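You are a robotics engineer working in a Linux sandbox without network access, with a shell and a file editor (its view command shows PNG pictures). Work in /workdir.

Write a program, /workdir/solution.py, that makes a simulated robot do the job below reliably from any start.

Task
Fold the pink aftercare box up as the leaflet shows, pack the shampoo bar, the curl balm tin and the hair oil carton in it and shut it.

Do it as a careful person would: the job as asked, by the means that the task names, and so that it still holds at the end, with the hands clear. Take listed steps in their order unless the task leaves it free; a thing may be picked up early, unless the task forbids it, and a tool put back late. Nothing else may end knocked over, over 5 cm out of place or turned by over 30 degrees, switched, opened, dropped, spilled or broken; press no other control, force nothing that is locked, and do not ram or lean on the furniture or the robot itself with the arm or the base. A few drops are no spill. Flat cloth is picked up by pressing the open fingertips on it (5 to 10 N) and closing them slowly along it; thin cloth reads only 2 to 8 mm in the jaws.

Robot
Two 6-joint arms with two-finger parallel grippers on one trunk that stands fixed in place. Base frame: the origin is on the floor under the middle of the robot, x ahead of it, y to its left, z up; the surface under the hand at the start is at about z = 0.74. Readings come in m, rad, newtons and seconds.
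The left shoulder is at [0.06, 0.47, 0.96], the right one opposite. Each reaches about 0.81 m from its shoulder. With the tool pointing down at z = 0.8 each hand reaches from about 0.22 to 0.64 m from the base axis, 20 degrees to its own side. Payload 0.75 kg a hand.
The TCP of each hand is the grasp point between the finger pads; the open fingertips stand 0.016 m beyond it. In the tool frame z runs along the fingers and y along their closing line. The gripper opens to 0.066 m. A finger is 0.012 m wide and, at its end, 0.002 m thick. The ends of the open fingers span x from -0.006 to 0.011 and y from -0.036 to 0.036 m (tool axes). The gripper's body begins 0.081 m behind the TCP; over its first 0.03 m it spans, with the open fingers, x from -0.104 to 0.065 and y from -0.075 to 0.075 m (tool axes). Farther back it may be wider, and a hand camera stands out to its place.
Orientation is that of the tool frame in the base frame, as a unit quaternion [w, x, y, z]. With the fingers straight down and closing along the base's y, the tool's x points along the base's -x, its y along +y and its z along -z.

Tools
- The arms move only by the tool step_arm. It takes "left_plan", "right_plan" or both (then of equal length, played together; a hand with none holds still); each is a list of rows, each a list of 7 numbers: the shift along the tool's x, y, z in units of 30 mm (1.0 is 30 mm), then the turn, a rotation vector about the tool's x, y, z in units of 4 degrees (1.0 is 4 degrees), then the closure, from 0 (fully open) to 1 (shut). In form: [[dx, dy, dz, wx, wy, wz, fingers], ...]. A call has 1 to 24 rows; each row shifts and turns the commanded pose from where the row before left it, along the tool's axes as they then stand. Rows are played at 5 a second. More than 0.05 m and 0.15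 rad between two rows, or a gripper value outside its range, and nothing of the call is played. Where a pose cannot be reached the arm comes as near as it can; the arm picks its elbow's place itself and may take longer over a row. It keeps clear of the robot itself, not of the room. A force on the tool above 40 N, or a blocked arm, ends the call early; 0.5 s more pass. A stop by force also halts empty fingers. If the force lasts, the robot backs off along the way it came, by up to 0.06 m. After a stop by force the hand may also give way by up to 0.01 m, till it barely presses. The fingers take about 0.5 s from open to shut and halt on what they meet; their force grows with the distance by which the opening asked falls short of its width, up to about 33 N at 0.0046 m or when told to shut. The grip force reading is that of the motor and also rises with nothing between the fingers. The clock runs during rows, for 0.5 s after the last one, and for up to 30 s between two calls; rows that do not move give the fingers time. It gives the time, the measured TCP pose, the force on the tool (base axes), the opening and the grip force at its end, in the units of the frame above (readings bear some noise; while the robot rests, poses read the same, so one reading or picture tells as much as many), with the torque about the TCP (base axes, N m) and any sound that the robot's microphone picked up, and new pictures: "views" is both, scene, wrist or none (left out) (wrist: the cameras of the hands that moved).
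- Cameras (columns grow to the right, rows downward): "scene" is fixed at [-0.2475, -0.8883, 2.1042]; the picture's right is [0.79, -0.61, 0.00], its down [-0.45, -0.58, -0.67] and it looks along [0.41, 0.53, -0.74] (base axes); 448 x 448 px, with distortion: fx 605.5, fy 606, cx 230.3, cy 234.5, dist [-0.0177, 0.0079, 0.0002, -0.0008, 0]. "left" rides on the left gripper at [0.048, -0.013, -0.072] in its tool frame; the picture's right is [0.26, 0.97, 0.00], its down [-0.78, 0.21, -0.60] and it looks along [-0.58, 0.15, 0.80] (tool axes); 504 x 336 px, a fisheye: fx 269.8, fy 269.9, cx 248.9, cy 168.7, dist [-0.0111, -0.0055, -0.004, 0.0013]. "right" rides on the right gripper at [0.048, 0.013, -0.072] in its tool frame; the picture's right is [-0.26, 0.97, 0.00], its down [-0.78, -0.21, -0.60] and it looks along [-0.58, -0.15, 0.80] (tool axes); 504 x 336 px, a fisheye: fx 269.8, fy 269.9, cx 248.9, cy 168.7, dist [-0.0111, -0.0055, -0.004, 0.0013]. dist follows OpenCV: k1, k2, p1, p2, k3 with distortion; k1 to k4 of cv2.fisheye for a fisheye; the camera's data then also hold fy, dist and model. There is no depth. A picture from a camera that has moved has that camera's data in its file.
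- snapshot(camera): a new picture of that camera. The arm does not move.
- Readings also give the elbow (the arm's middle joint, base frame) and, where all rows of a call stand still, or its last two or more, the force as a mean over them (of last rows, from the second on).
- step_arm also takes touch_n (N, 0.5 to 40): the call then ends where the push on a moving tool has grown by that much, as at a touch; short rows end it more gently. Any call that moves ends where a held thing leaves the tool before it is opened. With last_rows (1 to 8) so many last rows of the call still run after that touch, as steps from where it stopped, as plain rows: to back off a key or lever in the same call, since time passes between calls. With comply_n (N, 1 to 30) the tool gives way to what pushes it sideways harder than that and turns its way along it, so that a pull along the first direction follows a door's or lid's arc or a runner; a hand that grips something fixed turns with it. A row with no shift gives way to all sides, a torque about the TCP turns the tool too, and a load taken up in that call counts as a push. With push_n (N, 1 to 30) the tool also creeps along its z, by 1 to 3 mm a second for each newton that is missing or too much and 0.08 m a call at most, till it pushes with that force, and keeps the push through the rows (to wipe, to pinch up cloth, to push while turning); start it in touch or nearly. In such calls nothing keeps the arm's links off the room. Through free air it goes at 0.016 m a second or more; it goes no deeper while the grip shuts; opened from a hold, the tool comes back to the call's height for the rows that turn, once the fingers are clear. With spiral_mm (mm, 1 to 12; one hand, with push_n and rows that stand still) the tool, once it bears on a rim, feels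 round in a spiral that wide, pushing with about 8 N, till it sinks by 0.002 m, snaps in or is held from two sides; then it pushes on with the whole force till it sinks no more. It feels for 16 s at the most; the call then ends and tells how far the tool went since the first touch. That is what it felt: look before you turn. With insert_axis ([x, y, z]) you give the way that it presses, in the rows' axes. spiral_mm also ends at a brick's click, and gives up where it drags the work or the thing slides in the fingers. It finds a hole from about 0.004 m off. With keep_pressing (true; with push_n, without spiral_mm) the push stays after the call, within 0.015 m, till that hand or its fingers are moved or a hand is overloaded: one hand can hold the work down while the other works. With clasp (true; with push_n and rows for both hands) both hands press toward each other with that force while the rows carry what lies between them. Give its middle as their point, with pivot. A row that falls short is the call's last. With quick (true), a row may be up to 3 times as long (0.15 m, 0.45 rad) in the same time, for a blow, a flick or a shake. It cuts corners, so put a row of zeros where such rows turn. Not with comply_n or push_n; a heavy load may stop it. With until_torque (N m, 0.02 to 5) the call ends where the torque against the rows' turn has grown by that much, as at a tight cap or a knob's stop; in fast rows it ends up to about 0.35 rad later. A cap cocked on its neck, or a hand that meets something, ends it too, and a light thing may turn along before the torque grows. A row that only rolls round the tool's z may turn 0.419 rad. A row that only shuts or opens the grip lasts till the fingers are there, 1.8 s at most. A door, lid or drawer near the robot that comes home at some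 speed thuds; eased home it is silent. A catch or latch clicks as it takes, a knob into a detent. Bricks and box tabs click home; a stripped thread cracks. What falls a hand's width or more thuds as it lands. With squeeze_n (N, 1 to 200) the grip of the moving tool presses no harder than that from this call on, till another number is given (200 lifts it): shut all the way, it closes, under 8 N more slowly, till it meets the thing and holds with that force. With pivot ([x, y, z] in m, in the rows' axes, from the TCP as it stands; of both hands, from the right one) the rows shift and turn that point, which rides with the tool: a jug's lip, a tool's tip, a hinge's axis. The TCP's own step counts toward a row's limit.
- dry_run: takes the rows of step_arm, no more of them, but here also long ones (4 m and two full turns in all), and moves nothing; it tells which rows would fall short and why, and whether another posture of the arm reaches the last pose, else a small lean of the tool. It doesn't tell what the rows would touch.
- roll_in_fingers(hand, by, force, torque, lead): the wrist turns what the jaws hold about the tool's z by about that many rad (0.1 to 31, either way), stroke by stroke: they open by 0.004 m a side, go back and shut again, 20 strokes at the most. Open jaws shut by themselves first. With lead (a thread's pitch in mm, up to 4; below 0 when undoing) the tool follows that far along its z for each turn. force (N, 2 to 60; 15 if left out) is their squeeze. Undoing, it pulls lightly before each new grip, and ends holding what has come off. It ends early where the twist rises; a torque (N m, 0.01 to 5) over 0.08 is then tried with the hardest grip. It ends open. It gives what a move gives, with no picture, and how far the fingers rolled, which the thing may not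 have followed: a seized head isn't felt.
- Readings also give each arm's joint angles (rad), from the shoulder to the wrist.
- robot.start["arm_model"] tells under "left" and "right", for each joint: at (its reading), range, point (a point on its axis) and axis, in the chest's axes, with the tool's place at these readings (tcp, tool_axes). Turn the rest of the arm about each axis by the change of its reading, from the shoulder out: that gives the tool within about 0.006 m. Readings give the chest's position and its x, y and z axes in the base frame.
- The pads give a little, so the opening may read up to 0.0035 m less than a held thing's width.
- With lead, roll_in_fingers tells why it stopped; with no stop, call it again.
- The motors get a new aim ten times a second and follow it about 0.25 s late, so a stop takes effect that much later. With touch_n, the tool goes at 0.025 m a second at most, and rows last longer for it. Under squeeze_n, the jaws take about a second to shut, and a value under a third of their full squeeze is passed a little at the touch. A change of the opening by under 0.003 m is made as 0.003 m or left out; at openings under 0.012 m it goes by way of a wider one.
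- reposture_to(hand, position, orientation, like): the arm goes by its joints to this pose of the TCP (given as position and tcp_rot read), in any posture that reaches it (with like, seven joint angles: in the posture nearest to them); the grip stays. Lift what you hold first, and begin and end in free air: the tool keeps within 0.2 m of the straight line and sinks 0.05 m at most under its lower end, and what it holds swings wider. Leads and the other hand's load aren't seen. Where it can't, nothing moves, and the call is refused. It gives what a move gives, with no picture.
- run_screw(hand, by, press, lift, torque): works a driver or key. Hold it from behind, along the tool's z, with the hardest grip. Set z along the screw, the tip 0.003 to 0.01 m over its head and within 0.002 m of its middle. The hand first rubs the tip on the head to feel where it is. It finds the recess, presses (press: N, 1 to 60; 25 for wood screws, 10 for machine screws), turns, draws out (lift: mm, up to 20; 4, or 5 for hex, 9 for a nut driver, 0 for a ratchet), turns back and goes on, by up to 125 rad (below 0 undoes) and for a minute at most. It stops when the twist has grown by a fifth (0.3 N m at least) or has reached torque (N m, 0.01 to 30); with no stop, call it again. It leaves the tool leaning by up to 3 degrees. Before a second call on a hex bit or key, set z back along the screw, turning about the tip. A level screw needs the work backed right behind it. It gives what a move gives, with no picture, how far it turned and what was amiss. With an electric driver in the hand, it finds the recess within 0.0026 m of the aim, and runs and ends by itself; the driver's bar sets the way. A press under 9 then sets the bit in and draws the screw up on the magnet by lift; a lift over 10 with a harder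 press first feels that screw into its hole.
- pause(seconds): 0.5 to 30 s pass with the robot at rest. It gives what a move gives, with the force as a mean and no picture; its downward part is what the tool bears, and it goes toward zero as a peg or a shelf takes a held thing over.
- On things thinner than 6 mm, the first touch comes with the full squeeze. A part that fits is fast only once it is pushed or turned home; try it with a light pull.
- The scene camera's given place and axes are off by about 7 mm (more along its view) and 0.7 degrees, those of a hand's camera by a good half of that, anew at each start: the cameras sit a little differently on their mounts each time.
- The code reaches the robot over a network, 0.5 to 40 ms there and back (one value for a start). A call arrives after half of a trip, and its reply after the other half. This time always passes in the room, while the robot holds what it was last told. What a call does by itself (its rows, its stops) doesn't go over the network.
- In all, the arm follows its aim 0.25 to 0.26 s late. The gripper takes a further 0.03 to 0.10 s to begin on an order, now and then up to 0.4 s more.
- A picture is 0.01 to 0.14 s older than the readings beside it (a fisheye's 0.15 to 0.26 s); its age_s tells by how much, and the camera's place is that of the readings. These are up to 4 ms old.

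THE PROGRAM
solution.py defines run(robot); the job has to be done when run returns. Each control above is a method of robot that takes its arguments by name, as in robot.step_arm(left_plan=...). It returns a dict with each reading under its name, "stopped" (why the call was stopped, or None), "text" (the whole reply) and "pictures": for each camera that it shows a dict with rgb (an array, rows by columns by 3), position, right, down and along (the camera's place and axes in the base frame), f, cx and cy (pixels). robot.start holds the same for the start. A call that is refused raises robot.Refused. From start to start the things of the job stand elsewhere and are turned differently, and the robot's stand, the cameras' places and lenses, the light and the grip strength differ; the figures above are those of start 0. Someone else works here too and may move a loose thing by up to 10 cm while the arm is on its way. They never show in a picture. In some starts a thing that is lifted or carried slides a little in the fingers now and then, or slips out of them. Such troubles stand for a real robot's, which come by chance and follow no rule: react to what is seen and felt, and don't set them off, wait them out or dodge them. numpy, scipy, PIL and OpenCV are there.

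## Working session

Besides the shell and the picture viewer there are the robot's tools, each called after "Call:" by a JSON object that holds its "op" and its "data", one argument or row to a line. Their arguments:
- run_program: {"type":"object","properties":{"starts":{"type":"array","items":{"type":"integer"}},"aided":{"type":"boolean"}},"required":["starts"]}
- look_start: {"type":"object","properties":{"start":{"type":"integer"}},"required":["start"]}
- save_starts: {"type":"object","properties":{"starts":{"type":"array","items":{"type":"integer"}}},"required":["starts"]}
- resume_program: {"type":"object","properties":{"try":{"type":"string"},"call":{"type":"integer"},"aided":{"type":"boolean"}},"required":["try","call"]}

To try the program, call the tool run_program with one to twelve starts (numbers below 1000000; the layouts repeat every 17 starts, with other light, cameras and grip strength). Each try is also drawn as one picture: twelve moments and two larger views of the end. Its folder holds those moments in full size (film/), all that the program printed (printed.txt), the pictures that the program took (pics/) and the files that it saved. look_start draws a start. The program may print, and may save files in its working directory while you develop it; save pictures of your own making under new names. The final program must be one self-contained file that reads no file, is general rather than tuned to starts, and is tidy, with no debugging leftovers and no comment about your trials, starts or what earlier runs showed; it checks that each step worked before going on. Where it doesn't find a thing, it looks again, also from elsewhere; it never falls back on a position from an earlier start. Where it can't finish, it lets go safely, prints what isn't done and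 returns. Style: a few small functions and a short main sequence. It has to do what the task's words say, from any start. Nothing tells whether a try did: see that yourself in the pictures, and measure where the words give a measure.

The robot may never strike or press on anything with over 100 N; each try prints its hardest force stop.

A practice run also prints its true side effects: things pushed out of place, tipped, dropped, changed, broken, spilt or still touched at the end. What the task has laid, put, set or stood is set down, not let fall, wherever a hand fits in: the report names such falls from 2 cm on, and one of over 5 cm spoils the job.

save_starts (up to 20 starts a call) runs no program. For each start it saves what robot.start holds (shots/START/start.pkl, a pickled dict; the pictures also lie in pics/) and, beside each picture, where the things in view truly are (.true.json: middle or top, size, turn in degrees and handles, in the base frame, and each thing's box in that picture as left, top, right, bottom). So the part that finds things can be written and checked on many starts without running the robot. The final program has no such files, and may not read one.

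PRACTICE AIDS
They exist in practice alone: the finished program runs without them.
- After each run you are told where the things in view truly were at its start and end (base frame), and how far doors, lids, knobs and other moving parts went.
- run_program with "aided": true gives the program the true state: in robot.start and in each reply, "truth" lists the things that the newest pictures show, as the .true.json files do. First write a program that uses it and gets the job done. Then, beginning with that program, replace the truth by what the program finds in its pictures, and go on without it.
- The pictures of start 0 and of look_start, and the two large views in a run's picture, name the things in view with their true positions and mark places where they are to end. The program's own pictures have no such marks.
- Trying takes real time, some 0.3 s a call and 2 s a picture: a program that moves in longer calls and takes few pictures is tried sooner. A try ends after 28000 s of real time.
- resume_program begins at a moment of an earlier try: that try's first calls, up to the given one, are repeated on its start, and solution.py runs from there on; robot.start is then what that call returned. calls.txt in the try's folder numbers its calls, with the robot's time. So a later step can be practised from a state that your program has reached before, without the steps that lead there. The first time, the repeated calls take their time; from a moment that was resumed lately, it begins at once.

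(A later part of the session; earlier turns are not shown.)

```bash
cd /workdir && wc -l dev/*.py && cat dev/mk.sh
```

```text
    19 dev/base0.py
    13 dev/bench.py
    66 dev/bundle.py
    40 dev/clear.py
   105 dev/dbg.py
    21 dev/errm.py
    57 dev/exp_base.py
    77 dev/fake.py
    15 dev/film.py
    18 dev/fing.py
    68 dev/fing2.py
    62 dev/flatfit.py
    11 dev/fric.py
    12 dev/fric2.py
    19 dev/fric3.py
    22 dev/fric4.py
    21 dev/fric5.py
    12 dev/fric6.py
    16 dev/fric7.py
    11 dev/gl.py
    38 dev/kin.py
   280 dev/p1_arm.py
    55 dev/p2_box.py
   344 dev/p3_see.py
   800 dev/p4_job.py
    14 dev/plot.py
     9 dev/show.py
    33 dev/srch.py
    10 dev/top.py
    11 dev/top2.py
    42 dev/u.py
    33 dev/v.py
  2354 total
#!/bin/sh
# usage: mk.sh 'UPTO=2; RESUME=[("060_start7",123)]'
cd /workdir/dev; cat p1_arm.py p2_box.py p3_see.py p4_job.py dbg.py > ../solution.py; printf '%s\n' "$1" >> ../solution.py; python3 -m py_compile ../solution.py
```

```bash
cd /workdir && cat dev/p1_arm.py dev/p2_box.py
```

```text
"""Folds the pink mailer box, packs the three goods and shuts the lid."""
from contextlib import suppress
from copy import deepcopy
from itertools import product

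import cv2
import numpy as np
from scipy.spatial.transform import Rotation

MM = 1e-3
JOINTS = [0, 1, 3, 4, 5, 6]
OPEN = 0.066
ELBOW_MIN = 0.55
TABLE = 0.74
TIP = np.array([3.4, 0.0, 15.65]) * MM
DOWN = np.diag([-1.0, 1.0, -1.0])


def rotv(v):
    return cv2.Rodrigues(np.asarray(v, float))[0]


def logr(R):
    return Rotation.from_matrix(R).as_rotvec()


def rx(deg):
    return rotv([np.radians(deg), 0, 0])


def ry(deg):
    return rotv([0, np.radians(deg), 0])


def rz(deg):
    return rotv([0, 0, np.radians(deg)])


def frame(R, p):
    T = np.eye(4)
    T[:3, :3], T[:3, 3] = R, p
    return T


def motion(numbers):
    return frame(rotv(numbers[3:6]), numbers[:3])


def apply(T, points):
    return np.asarray(points) @ T[:3, :3].T + T[:3, 3]


def blend(A, B, s):
    R = A[:3, :3] @ rotv(s * logr(A[:3, :3].T @ B[:3, :3]))
    return frame(R, (1 - s) * A[:3, 3] + s * B[:3, 3])


def gap(A, B):
    return np.linalg.norm(A[:3, 3] - B[:3, 3]), np.linalg.norm(logr(A[:3, :3].T @ B[:3, :3]))


class Mishap(Exception):
    """A step did not go as planned."""


class OutOfReach(Mishap):
    """An arm was asked for a pose that it cannot take."""


class Arm:
    """One arm: its kinematics, its calibration and what its motors were last told."""

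    STIFFNESS = np.array([62, 290, 220, 40, 85, 12])
    SAG = np.array([0, 23, 20, 45, 45, 0]) * 1e-3
    DRAG = np.array([2, 2, 2, 2, 2, 0]) * 1e-3
    LOAD_DRAG = np.array([0, 12, 11, 30, 30, 0]) * 1e-3

    def __init__(self, robot, name):
        self.robot, self.name = robot, name
        model = robot.start["arm_model"][name]
        chest = np.array(robot.start["chest position"])
        self.at = np.array(model["at"])[JOINTS]
        self.range = np.array(model["range"])[JOINTS]
        self.points = np.array(model["point"])[JOINTS] + chest
        axes = np.array(model["axis"])[JOINTS]
        self.axes = axes / np.linalg.norm(axes, axis=1, keepdims=True)
        self.home = frame(Rotation.from_matrix(np.array(model["tool_axes"]).T).as_matrix(), model["tcp"] + chest)
        reach = self.points[4] - self.points[0]
        self.heading = np.arctan2(reach[1], reach[0])
        self.correct(np.zeros(15))
        self.clicks = 0
        self.read(robot.start)
        picture = robot.start["pictures"][name]
        axes = Rotation.from_matrix(np.c_[picture["right"], picture["down"], picture["along"]]).as_matrix()
        self.mount = np.linalg.inv(self.chain(self.q)[0]) @ frame(axes, picture["position"])
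        self.width, self.carrying = min(self.opening, OPEN), False
        self.forget()

    def correct(self, errors):
        """Set the errors of the six joints' readings, of the arm's foot and of the camera's mount."""
        self.errors, self.offset, self.shift = errors, errors[:6], errors[6:9]

    def forget(self):
        self.aim, self.told = self.q.copy(), self.q.copy()
        self.bias, self.way, self.push = np.zeros(6), np.zeros(6), np.zeros(3)

    def chain(self, q):
        T, points, axes = np.eye(4), [], []
        for point, axis, angle in zip(self.points, self.axes, q - self.at):
            points.append(apply(T, point))
            axes.append(T[:3, :3] @ axis)
            R = rotv(axis * angle)
            T = T @ frame(R, point - R @ point)
        return T @ self.home, np.array(points), np.array(axes)

    def tip(self, q=None):
        """True pose of the point midway between the fingertips."""
        T = self.chain((self.q if q is None else q) + self.offset)[0]
        return frame(T[:3, :3], apply(T, TIP) + self.shift)

    def camera(self, q):
        return self.tip(q) @ frame(np.eye(3), -TIP) @ self.mount @ motion(self.errors[9:])

    def solve(self, tip, q):
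        """Joint readings near q that put the fingertips at a true pose, and by how much they miss it."""
        goal = apply(tip, -TIP) - self.shift
        for _ in range(60):
            now, points, axes = self.chain(q + self.offset)
            miss = np.r_[goal - now[:3, 3], 0.2 * logr(tip[:3, :3] @ now[:3, :3].T)]
            if np.abs(miss).max() < 2e-5:
                break
            J = np.r_[np.cross(axes, now[:3, 3] - points).T, 0.2 * axes.T]
            step = J.T @ np.linalg.solve(J @ J.T + 2e-5 * np.eye(6), miss)
            q = q + step * min(1, 0.3 / np.abs(step).max())
            q = np.clip(q, self.range[:, 0] + 0.05, self.range[:, 1] - 0.05)
            q[2] = max(q[2], ELBOW_MIN)
        return q, np.linalg.norm(miss)

    def read(self, reply):
        q = np.array(reply[self.name + "_joint angles"])[JOINTS]
        tcp, points, axes = self.chain(q)
        J = np.cross(axes, tcp[:3, 3] - points).T
        miss = reply[self.name + "_position"] - tcp[:3, 3]
        self.q = q + J.T @ np.linalg.solve(J @ J.T + 0.02 * np.eye(3), miss)
        self.force = np.array(reply[self.name + "_ft_force"])
        self.opening = reply[self.name + "_width"]
        self.clicks += str(reply.get("heard")).count("click")
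        self.reply = reply

    def lead(self, q, push):
        """Motor aim that holds the joints at q against sag and friction while the fingertips push."""
        tcp, points, axes = self.chain(q)
        masses = ((points[2], 2, 0.5), (points[4], 4, 0.5), (apply(tcp, [0, 0, -0.1]), 6, 1.0))
        load = sum(m * (np.arange(6) < n) * np.cross(axes, points - p)[:, 2] for p, n, m in masses)
        self.way = np.clip(self.way + (q - self.aim) / 3e-3, -1, 1)
        if push[2] < 0:
            self.way[1:3] = 1, 0
        self.aim = q
        effort = np.cross(axes, apply(tcp, TIP) - points) @ push / self.STIFFNESS
        return q + self.way * (self.DRAG + self.LOAD_DRAG * np.abs(load)) - self.SAG * load + self.bias + effort

    def row(self, told, width):
        step = np.linalg.inv(self.chain(self.told)[0]) @ self.chain(told)[0]
        self.told, self.width = told, width
        row = (*step[:3, 3] / 0.03, *np.degrees(logr(step[:3, :3])) / 4, np.clip(1 - width / OPEN, 0, 1))
        return [float(v) for v in row]

    def play(self, orders, **options):
        """Send (motor aim, opening) orders. Card that slides off a fingertip is no reason to stop."""
        while orders:
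            rows, done = [], []
            for i, (told, width) in enumerate(orders):
                length, turn = gap(self.chain(self.told)[0], self.chain(told)[0])
                n = int(max(length / 0.045, turn / 0.135)) + 1
                if len(rows) + n > 24:
                    break
                rows += [self.row(q, width) for q in np.linspace(self.told, told, n + 1)[1:]]
                done += [i] * (n - 1) + [i + 1]
            self.read(self.robot.step_arm(**{self.name + "_plan": rows}, **options))
            stop = self.reply["stopped"]
            if stop and "left the tool" in stop and not self.carrying:
                self.told = self.q.copy()
                orders = orders[max(done[int(stop.split()[3]) - 1] - 1, 0):]
            elif stop:
                self.forget()
                self.width = min(self.opening, OPEN)
                raise Mishap(stop)
            else:
                orders = orders[done[-1]:]

    def route(self, goals, step, slack=0.004):
        """Joint angles and jaw openings, row by row, through (tip pose, opening) goals."""
        route, q, width = [], self.aim, self.width
        for goal, new_width in goals:
            start = self.tip(q)
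            length, turn = gap(start, goal)
            n = int(max(length / step, turn / min(5 * step, 0.12))) + 1
            for s in np.arange(1, n + 1) / n:
                q, miss = self.solve(blend(start, goal, s), q)
                route.append((q, width + s * (new_width - width)))
            if miss > slack:
                raise OutOfReach("the %s hand does not reach" % self.name)
            width = new_width
        return route

    def follow(self, route, push=(0, 0, 0), wait=0, **options):
        before, self.push, orders = self.push, np.array(push, float), []
        for i, (q, width) in enumerate(route):
            s = min(1, (i + 1) / min(3, len(route)))
            orders.append((self.lead(q, before + s * (self.push - before)), width))
        self.play(orders + orders[-1:] * wait, **options)

    def go(self, goals, step=0.02, **options):
        self.follow(self.route(goals, step), **options)

    def grip(self, width, squeeze=200, wait=4):
        self.follow([(self.aim, width)], self.push, wait, squeeze_n=squeeze)

    def trim(self, most=0.012, share=0.8):
        """Take the miss of the last move into account in the next ones."""
        self.bias = np.clip(self.bias + share * (self.aim - self.q), -most, most)

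    def press(self, newtons, first=None):
        """Push down where the fingertips stand, correcting by the force that is felt."""
        push = np.array([0.0, 0.0, first or -newtons])
        for _ in range(3):
            self.follow([(self.aim, self.width)], push, wait=3)
            if abs(self.force[2] - newtons) < 3:
                break
            push[2] = np.clip(push[2] + 0.8 * (self.force[2] - newtons), -newtons - 10, -1)

    def posture(self, tips, spare=0.0):
        """Joint angles, elbow up and wrist unflipped, for a run of tip poses; None where it is out of reach."""
        away = tips[0][:2, 3] - self.points[0][:2]
        waist = self.at[0] + self.axes[0][2] * (np.arctan2(away[1], away[0]) - self.heading)
        for roll in (0.0, 2.0, -2.0):
            q, run = np.array([waist, 0.4, 1.5, 0.0, 1.2, roll]), []
            for tip in tips:
                q, miss = self.solve(tip, q)
                if miss > MM or q[4] < 0.1 or abs(q[5]) > self.range[5, 1] - 0.05 - spare:
                    break
                run.append(q)
            else:
                return np.array(run)
        return None

    def travel(self, tip, width, clear, **options):
        """Go through free air, at least at height clear, to a tip pose."""
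        lifted = [T.copy() for T in (self.tip(self.aim), tip)]
        for T in lifted:
            T[2, 3] = max(T[2, 3], clear)
        run = self.posture([lifted[1], tip])
        if run is None:
            raise OutOfReach("the %s hand does not reach" % self.name)
        if self.tip()[2, 3] < clear - 0.01:
            self.follow(self.route([(lifted[0], self.width)], 0.035, slack=0.1))
        self.swing(run[0])
        self.go([(tip, width)], 0.03, squeeze_n=200, **options)

    def swing(self, q):
        """Go by the joints to a posture; the motors' aim is then known anew."""
        self.forget()
        self.told = self.lead(q, self.push)
        T = self.chain(self.told)[0]
        x, y, z, w = Rotation.from_matrix(T[:3, :3]).as_quat()
        self.read(self.robot.reposture_to(hand=self.name, position=T[:3, 3].tolist(), orientation=[w, x, y, z],
                                          like=np.insert(self.told, 2, 0).tolist()))


def together(*moves):
    """Move both hands at once; each move is an arm and its (tip pose, opening) goals, one to a row."""
    plans = {arm.name + "_plan": [arm.row(arm.lead(q, arm.push), width) for q, width in arm.route(goals, 1)]
             for arm, goals in moves}
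    reply = moves[0][0].robot.step_arm(**plans)
    for arm, _ in moves:
        arm.read(reply)
        if reply["stopped"]:
            arm.forget()
    if reply["stopped"]:
        raise Mishap(reply["stopped"])


CARD = 3.0
HINGES = {  # panel: parent, a point of its crease on the flat blank (mm), the direction in which it runs out
    "right side": ("base", (81.5, 0), 0),
    "left side": ("base", (-81.5, 0), 180),
    "right front ear": ("right side", (81.5, -73.2), -90),
    "right back ear": ("right side", (81.5, 73.2), 90),
    "left front ear": ("left side", (-81.5, -73.2), -90),
    "left back ear": ("left side", (-81.5, 73.2), 90),
    "front wall": ("base", (0, -76.5), -90),
    "wall top": ("front wall", (0, -125.7), -90),
    "inner wall": ("wall top", (0, -132.6), -90),
    "back wall": ("base", (0, 76.5), 90),
    "lid": ("back wall", (0, 125.7), 90),
    "right lid wing": ("lid", (77, 197), 0),
    "left lid wing": ("lid", (-77, 197), 180),
    "lid flap": ("lid", (0, 268.6), 90),
}
OUTLINES = [  # convex pieces of the blank (mm); those that the table leaves out are their mirror images
    ("base", [(81.5, -76.5), (81.5, 76.5)]),
    ("front wall", [(82.7, -125.7), (82.7, -76.5)]),
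    ("wall top", [(79.5, -132.6), (79.5, -125.7)]),
    ("inner wall", [(76, -179.1), (78.7, -132.6)]),
    ("back wall", [(81.8, 76.5), (81.8, 125.7)]),
    ("lid", [(77, 125.7), (77, 268.6)]),
    ("lid flap", [(72.8, 268.6), (61, 309.5)]),
    ("inner wall", [(28, -179.1), (29, -182.2), (60, -182.2), (61, -179.1)]),
    ("right side", [(81.5, -73.2), (130.8, -73.2), (130.8, 73.2), (81.5, 73.2)]),
    ("right front ear", [(84.5, -73.2), (84.5, -133), (118, -133.7), (127.6, -115), (128.8, -73.2)]),
    ("right back ear", [(84.5, 73.2), (128.8, 73.2), (128.9, 110), (119.6, 129), (84.5, 130.2)]),
    ("right lid wing", [(77, 131.1), (91.7, 136.4), (104.7, 151.2), (118.4, 176), (118.4, 246.5), (77, 262.5)]),
]


class Box:
    """Where the blank lies and how far each crease is folded (degrees)."""

    def __init__(self, x, y, yaw):
        self.x, self.y, self.yaw = x, y, yaw
        self.fold = dict.fromkeys(HINGES, 0.0)

    def panel(self, name, fold=None):
        """Takes points of the flat blank (m, z up from its underside) to where this panel has them."""
        if name == "base":
            return frame(rz(self.yaw), [self.x, self.y, TABLE])
        parent, point, heading = HINGES[name]
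        point = np.array([*point, CARD / 2]) * MM
        R = rz(heading) @ ry(-{**self.fold, **(fold or {})}[name]) @ rz(-heading)
        return self.panel(parent, fold) @ frame(R, point - R @ point)

    def crease(self, name, fold=None):
        """Frame on a crease: x runs out along the unfolded panel, y along the crease, z to the inside."""
        parent, point, heading = HINGES[name]
        return self.panel(parent, fold) @ frame(rz(heading), np.array([*point, CARD / 2]) * MM)
```

```bash
cd /workdir && cat -n dev/p4_job.py | sed -n 1,420p
```

```text
     1	
     2	
     3	def pointing(heading, tilt, roll=0):
     4	    """Tool axes for fingers that lean by tilt so as to point along heading (degrees)."""
     5	    return rz(heading) @ ry(-tilt) @ rz(roll) @ DOWN
     6	
     7	
     8	def across(F, u, w, tilt, width=0.0, v=0.0, flip=1):
     9	    """Tip pose for jaws that close across the crease F and lean inward by tilt, the inner tip at u, v, w (mm)."""
    10	    R = ry(-tilt)
    11	    return F @ frame(R @ rz(-90 * flip) @ DOWN, (np.array([u, v, w]) + R @ [width / 2, 0, 0]) * MM)
    12	
    13	
    14	def behind(F, point, width, v, flip):
    15	    """Goal for jaws that lean away from the crease F, the outer tip at a point (u, w in mm)."""
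    16	    return across(F, point[0] - 0.743 * width, point[1] + 0.669 * width, -42, width, v, flip), width * MM
    17	
    18	
    19	def wall_point(angle, along, off=0.0):
    20	    """Place (u, w in mm) of a point at a distance along a panel that stands at an angle, off its middle plane."""
    21	    a = np.radians(angle)
    22	    return np.array([along * np.cos(a) + off * np.sin(a), along * np.sin(a) - off * np.cos(a)])
    23	
    24	
    25	def raised(T, height):
    26	    return frame(np.eye(3), [0, 0, height]) @ T
    27	
    28	
    29	def backed(T, distance):
    30	    return T @ frame(np.eye(3), [0, 0, -distance])
    31	
    32	
    33	class Job:
    34	    """The two arms, the box as last seen, and the moves that all steps share."""
    35	
    36	    def __init__(self, robot):
    37	        self.left, self.right = Arm(robot, "left"), Arm(robot, "right")
    38	        self.box = Box(*self.left.tip()[:2, 3], 0)
    39	        self.focus, self.first_y, self.spots, self.doubted = 0, None, {}, np.zeros(2)
    40	
    41	    def on_box(self, point, R=DOWN):
    42	        return self.box.panel("base") @ frame(R, np.array(point, float) * MM)
    43	
    44	    def latched(self):
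    45	        return self.left.clicks + self.right.clicks > 0
    46	
    47	    def travel(self, arm, tip, width, **options):
    48	        poses = placed(self.box)[BLANK.piece]
    49	        top = ((poses[:, 2, :3] * BLANK.points).sum(1) + poses[:, 2, 3]).max()
    50	        arm.travel(tip, width, max(TABLE + 0.09, top + 0.035), **options)
    51	
    52	    def hover(self, arm, tip, width):
    53	        """Go to a pose near the box and see that the box is still where it was."""
    54	        self.travel(arm, tip, width, wait=2, views="wrist")
    55	        place = np.array([self.box.x, self.box.y])
    56	        if not (self.left.push.any() or self.right.push.any()) and np.linalg.norm(place - self.doubted) > 0.004:
    57	            if has_moved(View(arm, place), deepcopy(self.box)):
    58	                self.doubted = place
    59	                raise Mishap("the box is no longer where it was")
    60	
    61	    def alight(self, arm, tip, width, heights=(22, 8)):
    62	        """Come straight down on a pose, trimming the arm's error on the way."""
    63	        self.hover(arm, raised(tip, 60 * MM), width)
    64	        for height in heights:
    65	            arm.go([(raised(tip, height * MM), width)], 0.015)
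    66	            arm.trim()
    67	        arm.go([(tip, width)], 0.004)
    68	
    69	    def close_in(self, arm, tip, width):
    70	        """Come to a pose along the fingers, trimming the arm's error on the way."""
    71	        self.hover(arm, backed(tip, 0.075), width)
    72	        arm.go([(backed(tip, 0.035), width)], 0.015)
    73	        arm.trim()
    74	        arm.go([(tip, width)], 0.008)
    75	
    76	    def hold_down(self, arm, point, R, newtons):
    77	        self.alight(arm, self.on_box(point, R), 0, heights=(10,))
    78	        arm.press(newtons)
    79	        log("holds", arm)
    80	
    81	    def park(self, arm):
    82	        if arm is self.left:
    83	            self.travel(arm, self.on_box((-20, 270, 240), pointing(-90, 0)), OPEN)
    84	        else:
    85	            self.travel(arm, frame(DOWN, [0.36, -0.4, TABLE + 0.22]), OPEN)
    86	
    87	    def picture(self, arm, target, heading, tilt, roll, distance):
    88	        """Picture a point from a distance, just clear of the fingertips; tilt further where the reach asks for it."""
    89	        for more in (0, 10, 20, 30):
    90	            R = pointing(heading, tilt + more, roll)
    91	            tip = frame(R, target - R @ (distance * unit(np.array([-0.4, 0, 1])) + [0.045, 0, -0.088]))
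    92	            with suppress(OutOfReach):
    93	                self.travel(arm, tip, OPEN, wait=2, views="wrist")
    94	                return View(arm, target)
    95	        raise OutOfReach("the %s hand's camera does not get there" % arm.name)
    96	
    97	    def look(self, *creases):
    98	        """Picture the box from two sides and measure it anew; look again from farther off if that fails."""
    99	        for distance, names in ((0.31, creases), (0.38, HINGES), (0.26, HINGES)):
   100	            target = self.on_box((-10, self.focus, 30))[:3, 3]
   101	            target[:2] = np.clip(target[:2], (0.35, -0.02), (0.46, 0.45))
   102	            views = [self.picture(self.left, target, heading, 0, 0, distance) for heading in (0, -90)]
   103	            box, seen = self.box, deepcopy(self.box)
   104	            quality = fit_box(views, seen, names)
   105	            surprises = sum(abs(seen.fold[name] - box.fold[name]) > 25 for name in HINGES if name not in creases)
   106	            if quality - 0.08 * surprises > 0.5:
   107	                box.x, box.y, box.yaw = seen.x, seen.y, seen.yaw
   108	                box.fold.update(seen.fold)
   109	                return
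   110	        raise Mishap("the box is not to be made out")
   111	
   112	    def release(self):
   113	        """Open both hands a little and draw them out of whatever they touch."""
   114	        for arm in (self.left, self.right):
   115	            here, width = arm.tip(), min(OPEN, arm.opening + 0.012)
   116	            if here[2, 3] < TABLE + 0.18:
   117	                with suppress(Mishap):
   118	                    arm.go([(here, width)], wait=3, squeeze_n=200)
   119	                    arm.go([(backed(here, 0.01), width), (backed(here, 0.07), width)], 0.012)
   120	            arm.carrying = False
   121	        self.park(self.right)
   122	
   123	    def attempt(self, what, done, act, creases=(), tries=3):
   124	        """Act and look till a step is done."""
   125	        for _ in range(tries):
   126	            if done():
   127	                return
   128	            try:
   129	                act()
   130	            except Mishap as trouble:
   131	                print(what, "-", trouble)
   132	                self.release()
   133	            self.look(*creases)
   134	        if not done():
   135	            raise Mishap(what)
   136	
   137	    def fold(self, name, least, act, also=(), tries=3):
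   138	        self.attempt("folding the " + name, lambda: self.box.fold[name] >= least, lambda: act(self, name), (name, *also), tries)
   139	
   140	
   141	TOURS = {  # point along the blank (mm), heading, tilt, roll, distance
   142	    "left": ((120, 0, 20, -90, 0.34), (0, -90, 20, 180, 0.24), (0, -90, 40, 90, 0.34), (120, -90, 40, 180, 0.24),
   143	             (120, 90, 20, -90, 0.24), (120, 180, 20, 90, 0.24)),
   144	    "right": ((-70, 90, 20, -90, 0.34), (-70, 90, 40, 180, 0.24), (0, 90, 40, 0, 0.34), (-70, 90, 40, 0, 0.34),
   145	              (0, 90, 40, 90, 0.34), (-70, 45, 20, 90, 0.34)),
   146	}
   147	
   148	
   149	def find_blank(job):
   150	    for y in (job.box.y + 0.05, 0.25, -0.05):
   151	        job.box = Box(0.42, y, 0)
   152	        if pair_roughly(job.picture(job.left, np.array([0.4, y, TABLE]), 0, 0, 0, 0.4), job.box):
   153	            return
   154	    raise Mishap("finding the blank")
   155	
   156	
   157	def learn_errors(job, arm):
   158	    """Picture the flat blank from all round to learn where the arm's fingertips and camera truly are."""
   159	    for _ in range(3):
   160	        pairs = []
   161	        for along, *viewpoint in TOURS[arm.name]:
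   162	            with suppress(Mishap):
   163	                view = job.picture(arm, job.on_box((-20, along, 0))[:3, 3], *viewpoint)
   164	                misses = pair_roughly(view, Box(job.box.x, job.box.y, job.box.yaw))
   165	                pairs += [(view, misses)] * bool(misses)
   166	        if len(pairs) >= 4 and calibrate(arm, job.box, pairs, 0.05 if arm is job.left else 1e-4) < 0.8:
   167	            return
   168	        arm.correct(np.zeros(15))
   169	        if arm is job.left:
   170	            find_blank(job)
   171	        else:
   172	            job.park(arm)
   173	            job.look()
   174	            job.park(job.left)
   175	    raise Mishap("measuring the %s arm against the blank" % arm.name)
   176	
   177	
   178	def shove(job, x, y):
   179	    """Press a hand on each end of the flat blank and slide it to a place, square to the robot."""
   180	    start, end, paths = job.box.panel("base"), frame(np.eye(3), [x, y, TABLE]), []
   181	    for arm, point, R in ((job.left, (40, 180, CARD), pointing(-40, 10)), (job.right, (-45, -150, CARD), pointing(55, 31))):
   182	        job.hold_down(arm, point, start[:3, :3].T @ R, 11)
   183	        paths.append((arm, [(frame(R, apply(blend(start, end, s), np.array(point) * MM)), 0) for s in np.arange(1, 21) / 20]))
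   184	    together(*paths)
   185	    for keep in (1, 1, 0):
   186	        for arm, _ in paths:
   187	            log("slid", arm)
   188	            arm.trim(0.04 * keep, 1)
   189	        together(*[(arm, path[-1:] * 2) for arm, path in paths])
   190	    job.box.x, job.box.y, job.box.yaw = x, y, 0
   191	    let_go(job.right)
   192	    job.park(job.right)
   193	    let_go(job.left)
   194	
   195	
   196	def carry(job, x, y):
   197	    """Take the box by its standing right side and set it at a place, square to the robot."""
   198	    arm, box = job.left, job.box
   199	
   200	    def grasp(u=0.0, height=27.0):
   201	        return across(box.crease("right side"), u, height, 0)
   202	
   203	    job.alight(arm, grasp(wall_point(box.fold["right side"], 40)[0]), 40 * MM, heights=(30,))
   204	    arm.grip(0, 15, wait=6)
   205	    box.x, box.y, box.yaw = x, y, 0
   206	    arm.go([(grasp(0, 28), 0)], 0.012)
   207	    arm.trim()
   208	    arm.go([(grasp(), 0)], wait=1)
   209	    log("carried", arm)
   210	    arm.go([(grasp(), 0.02), (grasp(0, 32), 0.036), (grasp(0, 90), 0.04)], 0.015, squeeze_n=200)
   211	
   212	
   213	def bring(job, x, y, within=0.014):
   214	    box = job.box
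   215	    move = carry if box.fold["right side"] > 60 else shove
   216	    job.attempt("moving the box into reach", lambda: max(abs(box.x - x), abs(box.y - y)) < within and abs(box.yaw) < 5,
   217	                lambda: move(job, x, y), tries=4)
   218	
   219	
   220	def centre(job, within=0.014):
   221	    """Bring the blank where both hands reach it, no nearer to the tray than it lay."""
   222	    bring(job, 0.39 if job.box.fold["right side"] > 60 else 0.378, max(0.17, job.first_y), within)
   223	
   224	
   225	def get_ready(job):
   226	    """Measure both arms against the blank, till that was done with the blank lying still where it is to be folded."""
   227	    job.park(job.right)
   228	    find_blank(job)
   229	    for _ in range(5):
   230	        learn_errors(job, job.left)
   231	        x, y, job.first_y = job.box.x, job.box.y, job.first_y or job.box.y
   232	        job.park(job.left)
   233	        learn_errors(job, job.right)
   234	        job.park(job.right)
   235	        job.look()
   236	        centre(job)
   237	        if np.hypot(job.box.x - x, job.box.y - y) < 0.004:
   238	            return
   239	    raise Mishap("measuring the arms against the blank")
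   240	
   241	
   242	class Lever:
   243	    """One fingertip stands inside a crease and holds the blank while the other works the flap (mm, degrees)."""
   244	
   245	    def __init__(self, job, F, length, angle, flip, v=0, farthest=33):
   246	        self.job, self.arm, self.F, self.length, self.v, self.flip = job, job.left, F, length, v, flip
   247	        self.rise = length * np.sin(np.radians(angle))
   248	        self.inside = min(59 - length * np.cos(np.radians(angle)) - CARD / 2 * self.rise / length, farthest)
   249	        self.lean = -1.8 if angle < 12 else 1
   250	
   251	    def __enter__(self):
   252	        self.job.alight(self.arm, self.pose(self.lean, 66), OPEN)
   253	        return self
   254	
   255	    def __exit__(self, *_):
   256	        self.upright(2)
   257	        self.arm.go([(self.pose(2, 66, 6), OPEN), (self.pose(2, 66, 60), OPEN)], 0.015)
   258	        log("off", self.arm)
   259	
   260	    def pose(self, lean, opening, lift=0.0):
   261	        return across(self.F, -self.inside, CARD / 2 + lift, lean, opening, self.v, self.flip)
   262	
   263	    def span(self, lean):
   264	        """Jaw opening at which the flap's edge stays where the outer finger caught it."""
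   265	        t = np.radians(lean)
   266	        return np.sqrt(max(self.length ** 2 - (self.rise + self.inside * np.sin(t)) ** 2, 0)) + self.inside * np.cos(t)
   267	
   268	    def catch(self, press, squeeze):
   269	        self.arm.press(press)
   270	        self.arm.grip((self.span(0) - 7) * MM, squeeze, wait=6)
   271	        log("caught", self.arm, 1)
   272	
   273	    def rock(self, lean, **options):
   274	        slack = self.arm.opening / MM - self.span(self.lean)
   275	        leans = np.linspace(self.lean, lean, 2 + int(abs(lean - self.lean) / 3.5))[1:]
   276	        goals = [(self.pose(a, self.span(a) + slack), (self.span(a) + slack - 5) * MM) for a in leans]
   277	        self.lean = lean
   278	        self.arm.go(goals, 0.024, push=self.arm.push, **options)
   279	        log("rock %d" % lean, self.arm, 1)
   280	
   281	    def jaws(self, lean, opening, step=0.012, **options):
   282	        self.lean = lean
   283	        self.arm.go([(self.pose(lean, opening), opening * MM)], step, **{"push": self.arm.push, **options})
   284	        log("jaws %d %d" % (lean, opening), self.arm, 1)
   285	
   286	    def upright(self, lean):
   287	        self.arm.follow([(self.arm.aim, self.arm.width)], (0, 0, -8))
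   288	        self.jaws(self.lean, min(66, self.arm.opening / MM + 4), squeeze_n=200)
   289	        self.arm.go([(self.pose(0.6 * self.lean, 58), 58 * MM), (self.pose(lean, 66), OPEN)], 0.01, push=self.arm.push)
   290	        self.lean = lean
   291	
   292	    def close(self):
   293	        """Close the jaws step by step; tells whether they came all the way."""
   294	        while self.arm.opening > 11 * MM:
   295	            opening = max(self.arm.opening / MM - 10, 6)
   296	            self.jaws(42, opening, 0.002, squeeze_n=10)
   297	            if self.arm.opening / MM > opening + 4:
   298	                return self.arm.opening < 25 * MM
   299	        return True
   300	
   301	    def lift(self, first=14):
   302	        """Catch a low flap by its edge and rock it up: a little at first, so that the second catch is sure."""
   303	        if self.rise < 5:
   304	            self.catch(23, 15)
   305	            self.rock(first)
   306	            self.rock(2)
   307	            self.jaws(-1.5, min(66, self.arm.opening / MM + 6), 0.003, squeeze_n=200)
   308	        if self.rise < 0.33 * self.length:
   309	            self.catch(19, 9)
   310	            self.rock(16)
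   311	            self.rock(32)
   312	            self.rock(44, squeeze_n=8)
   313	            self.upright(0)
   314	            self.rise = 0.42 * self.length
   315	
   316	    def fold(self):
   317	        for _ in range(2):
   318	            if self.rise < 0.75 * self.length:
   319	                self.catch(19, 9)
   320	                for lean in (16, 30, 42):
   321	                    self.rock(lean)
   322	            else:
   323	                self.arm.press(19)
   324	                self.jaws(20, 54, squeeze_n=10)
   325	                self.jaws(42, 34)
   326	            if self.close():
   327	                return
   328	            self.upright(0)
   329	            self.rise = 0.62 * self.length
   330	
   331	    def flatten(self, lean, openings):
   332	        """Push a standing flap nearly flat and hold it there, so that it springs back only to about square."""
   333	        self.arm.press(17)
   334	        self.jaws(lean / 2, 64, squeeze_n=15)
   335	        self.jaws(lean, 55)
   336	        for opening in openings:
   337	            self.jaws(lean, opening, 0.003)
   338	        self.arm.press(19, self.arm.push[2])
   339	        self.arm.follow([(self.arm.aim, self.arm.width)], self.arm.push, wait=4)
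   340	        log("flat", self.arm)
   341	
   342	
   343	def raise_side(job, name):
   344	    angle = job.box.fold[name]
   345	    centre(job, 0.014 if angle < 12 else 0.04)
   346	    with Lever(job, job.box.crease(name), 49.3, angle, 1 if "right" in name else -1) as lever:
   347	        lever.lift()
   348	        lever.fold()
   349	    job.box.fold[name] = min(angle + 45, 76)
   350	
   351	
   352	def set_side(job, name):
   353	    centre(job, 0.04)
   354	    with Lever(job, job.box.crease(name), 49.3, job.box.fold[name], 1 if "right" in name else -1, farthest=46) as lever:
   355	        lever.flatten(34, (26, 19, 0.3 * lever.inside))
   356	    job.box.fold[name] = 85
   357	
   358	
   359	def fold_sides(job):
   360	    for side in ("right", "left"):
   361	        ears = side + " front ear", side + " back ear"
   362	        job.fold(side + " side", 66, raise_side, tries=6)
   363	        with suppress(Mishap):
   364	            job.fold(side + " side", 81, set_side, ears, tries=2)
   365	        job.fold(side + " side", 78, set_side, ears)
   366	
   367	
   368	def pinch_ear(job, name):
   369	    """Take an ear from above and turn it far past square, while the right hand holds the blank down."""
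   370	    arm, side, first = job.left, HINGES[name][0], job.box.fold[name]
   371	    right = side == "right side"
   372	    if not job.right.push.any():
   373	        centre(job)
   374	        job.hold_down(job.right, (-60 if right else 60, -168, 6), pointing(62, 32), 8)
   375	    up, F = 1 if right == ("back" in name) else -1, job.box.crease(name, {side: 88})
   376	    slant, peak = {"left front ear": (28, 165), "right front ear": (10, 165)}.get(name, (0, 170))
   377	
   378	    def pose(angle, height=35):
   379	        R = ry(-angle) @ rx(90 * up) @ ry(-slant * np.clip((140 - angle) / 70, 0, 1)) @ rz(180 * right) @ DOWN
   380	        return F @ frame(R, ry(-angle) @ [46 * MM, -up * height * MM, 0])
   381	
   382	    job.alight(arm, pose(first), 40 * MM, heights=(30,))
   383	    arm.grip(0, 15, wait=6)
   384	    log("pinched", arm)
   385	    arm.go([(pose(a), 0) for a in np.linspace(first, peak, 10)[1:]], 0.024, wait=8)
   386	    log("turned", arm)
   387	    arm.go([(pose(a), 0) for a in (148, 130, 112, 94)], 0.024)
   388	    arm.go([(pose(92), 0.016), (pose(92, 40), 0.02), (pose(92, 80), 0.03)], 0.015, squeeze_n=200)
   389	    job.box.fold[name] = 88
   390	
   391	
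   392	def let_go(arm, height=0.08):
   393	    here = arm.tip(arm.aim)
   394	    arm.go([(raised(here, 0.006), arm.width), (raised(here, height), arm.width)], 0.03)
   395	
   396	
   397	def fold_ears(job):
   398	    for side in ("right", "left"):
   399	        job.fold(side + " front ear", 78, pinch_ear, tries=4)
   400	        job.fold(side + " back ear", 86.5, pinch_ear, tries=4)
   401	        let_go(job.right)
   402	        job.park(job.right)
   403	
   404	
   405	FRONT = "front wall", "wall top", "inner wall"
   406	
   407	
   408	def lift_front(job):
   409	    centre(job, 0.02)
   410	    F = job.box.crease("wall top", {"front wall": 0}) @ frame(np.eye(3), [3.45 * MM, 0, 0])
   411	    with Lever(job, F, 50, job.box.fold["wall top"] + job.box.fold["inner wall"], -1) as lever:
   412	        lever.lift(24)
   413	    job.box.fold.update({"wall top": 9, "inner wall": 4})
   414	
   415	
   416	def anchor_base(job):
   417	    job.hold_down(job.left, (0, 46, 4), pointing(-90, 36, 90), 14)
   418	
   419	
   420	def raise_front(job, name):
```

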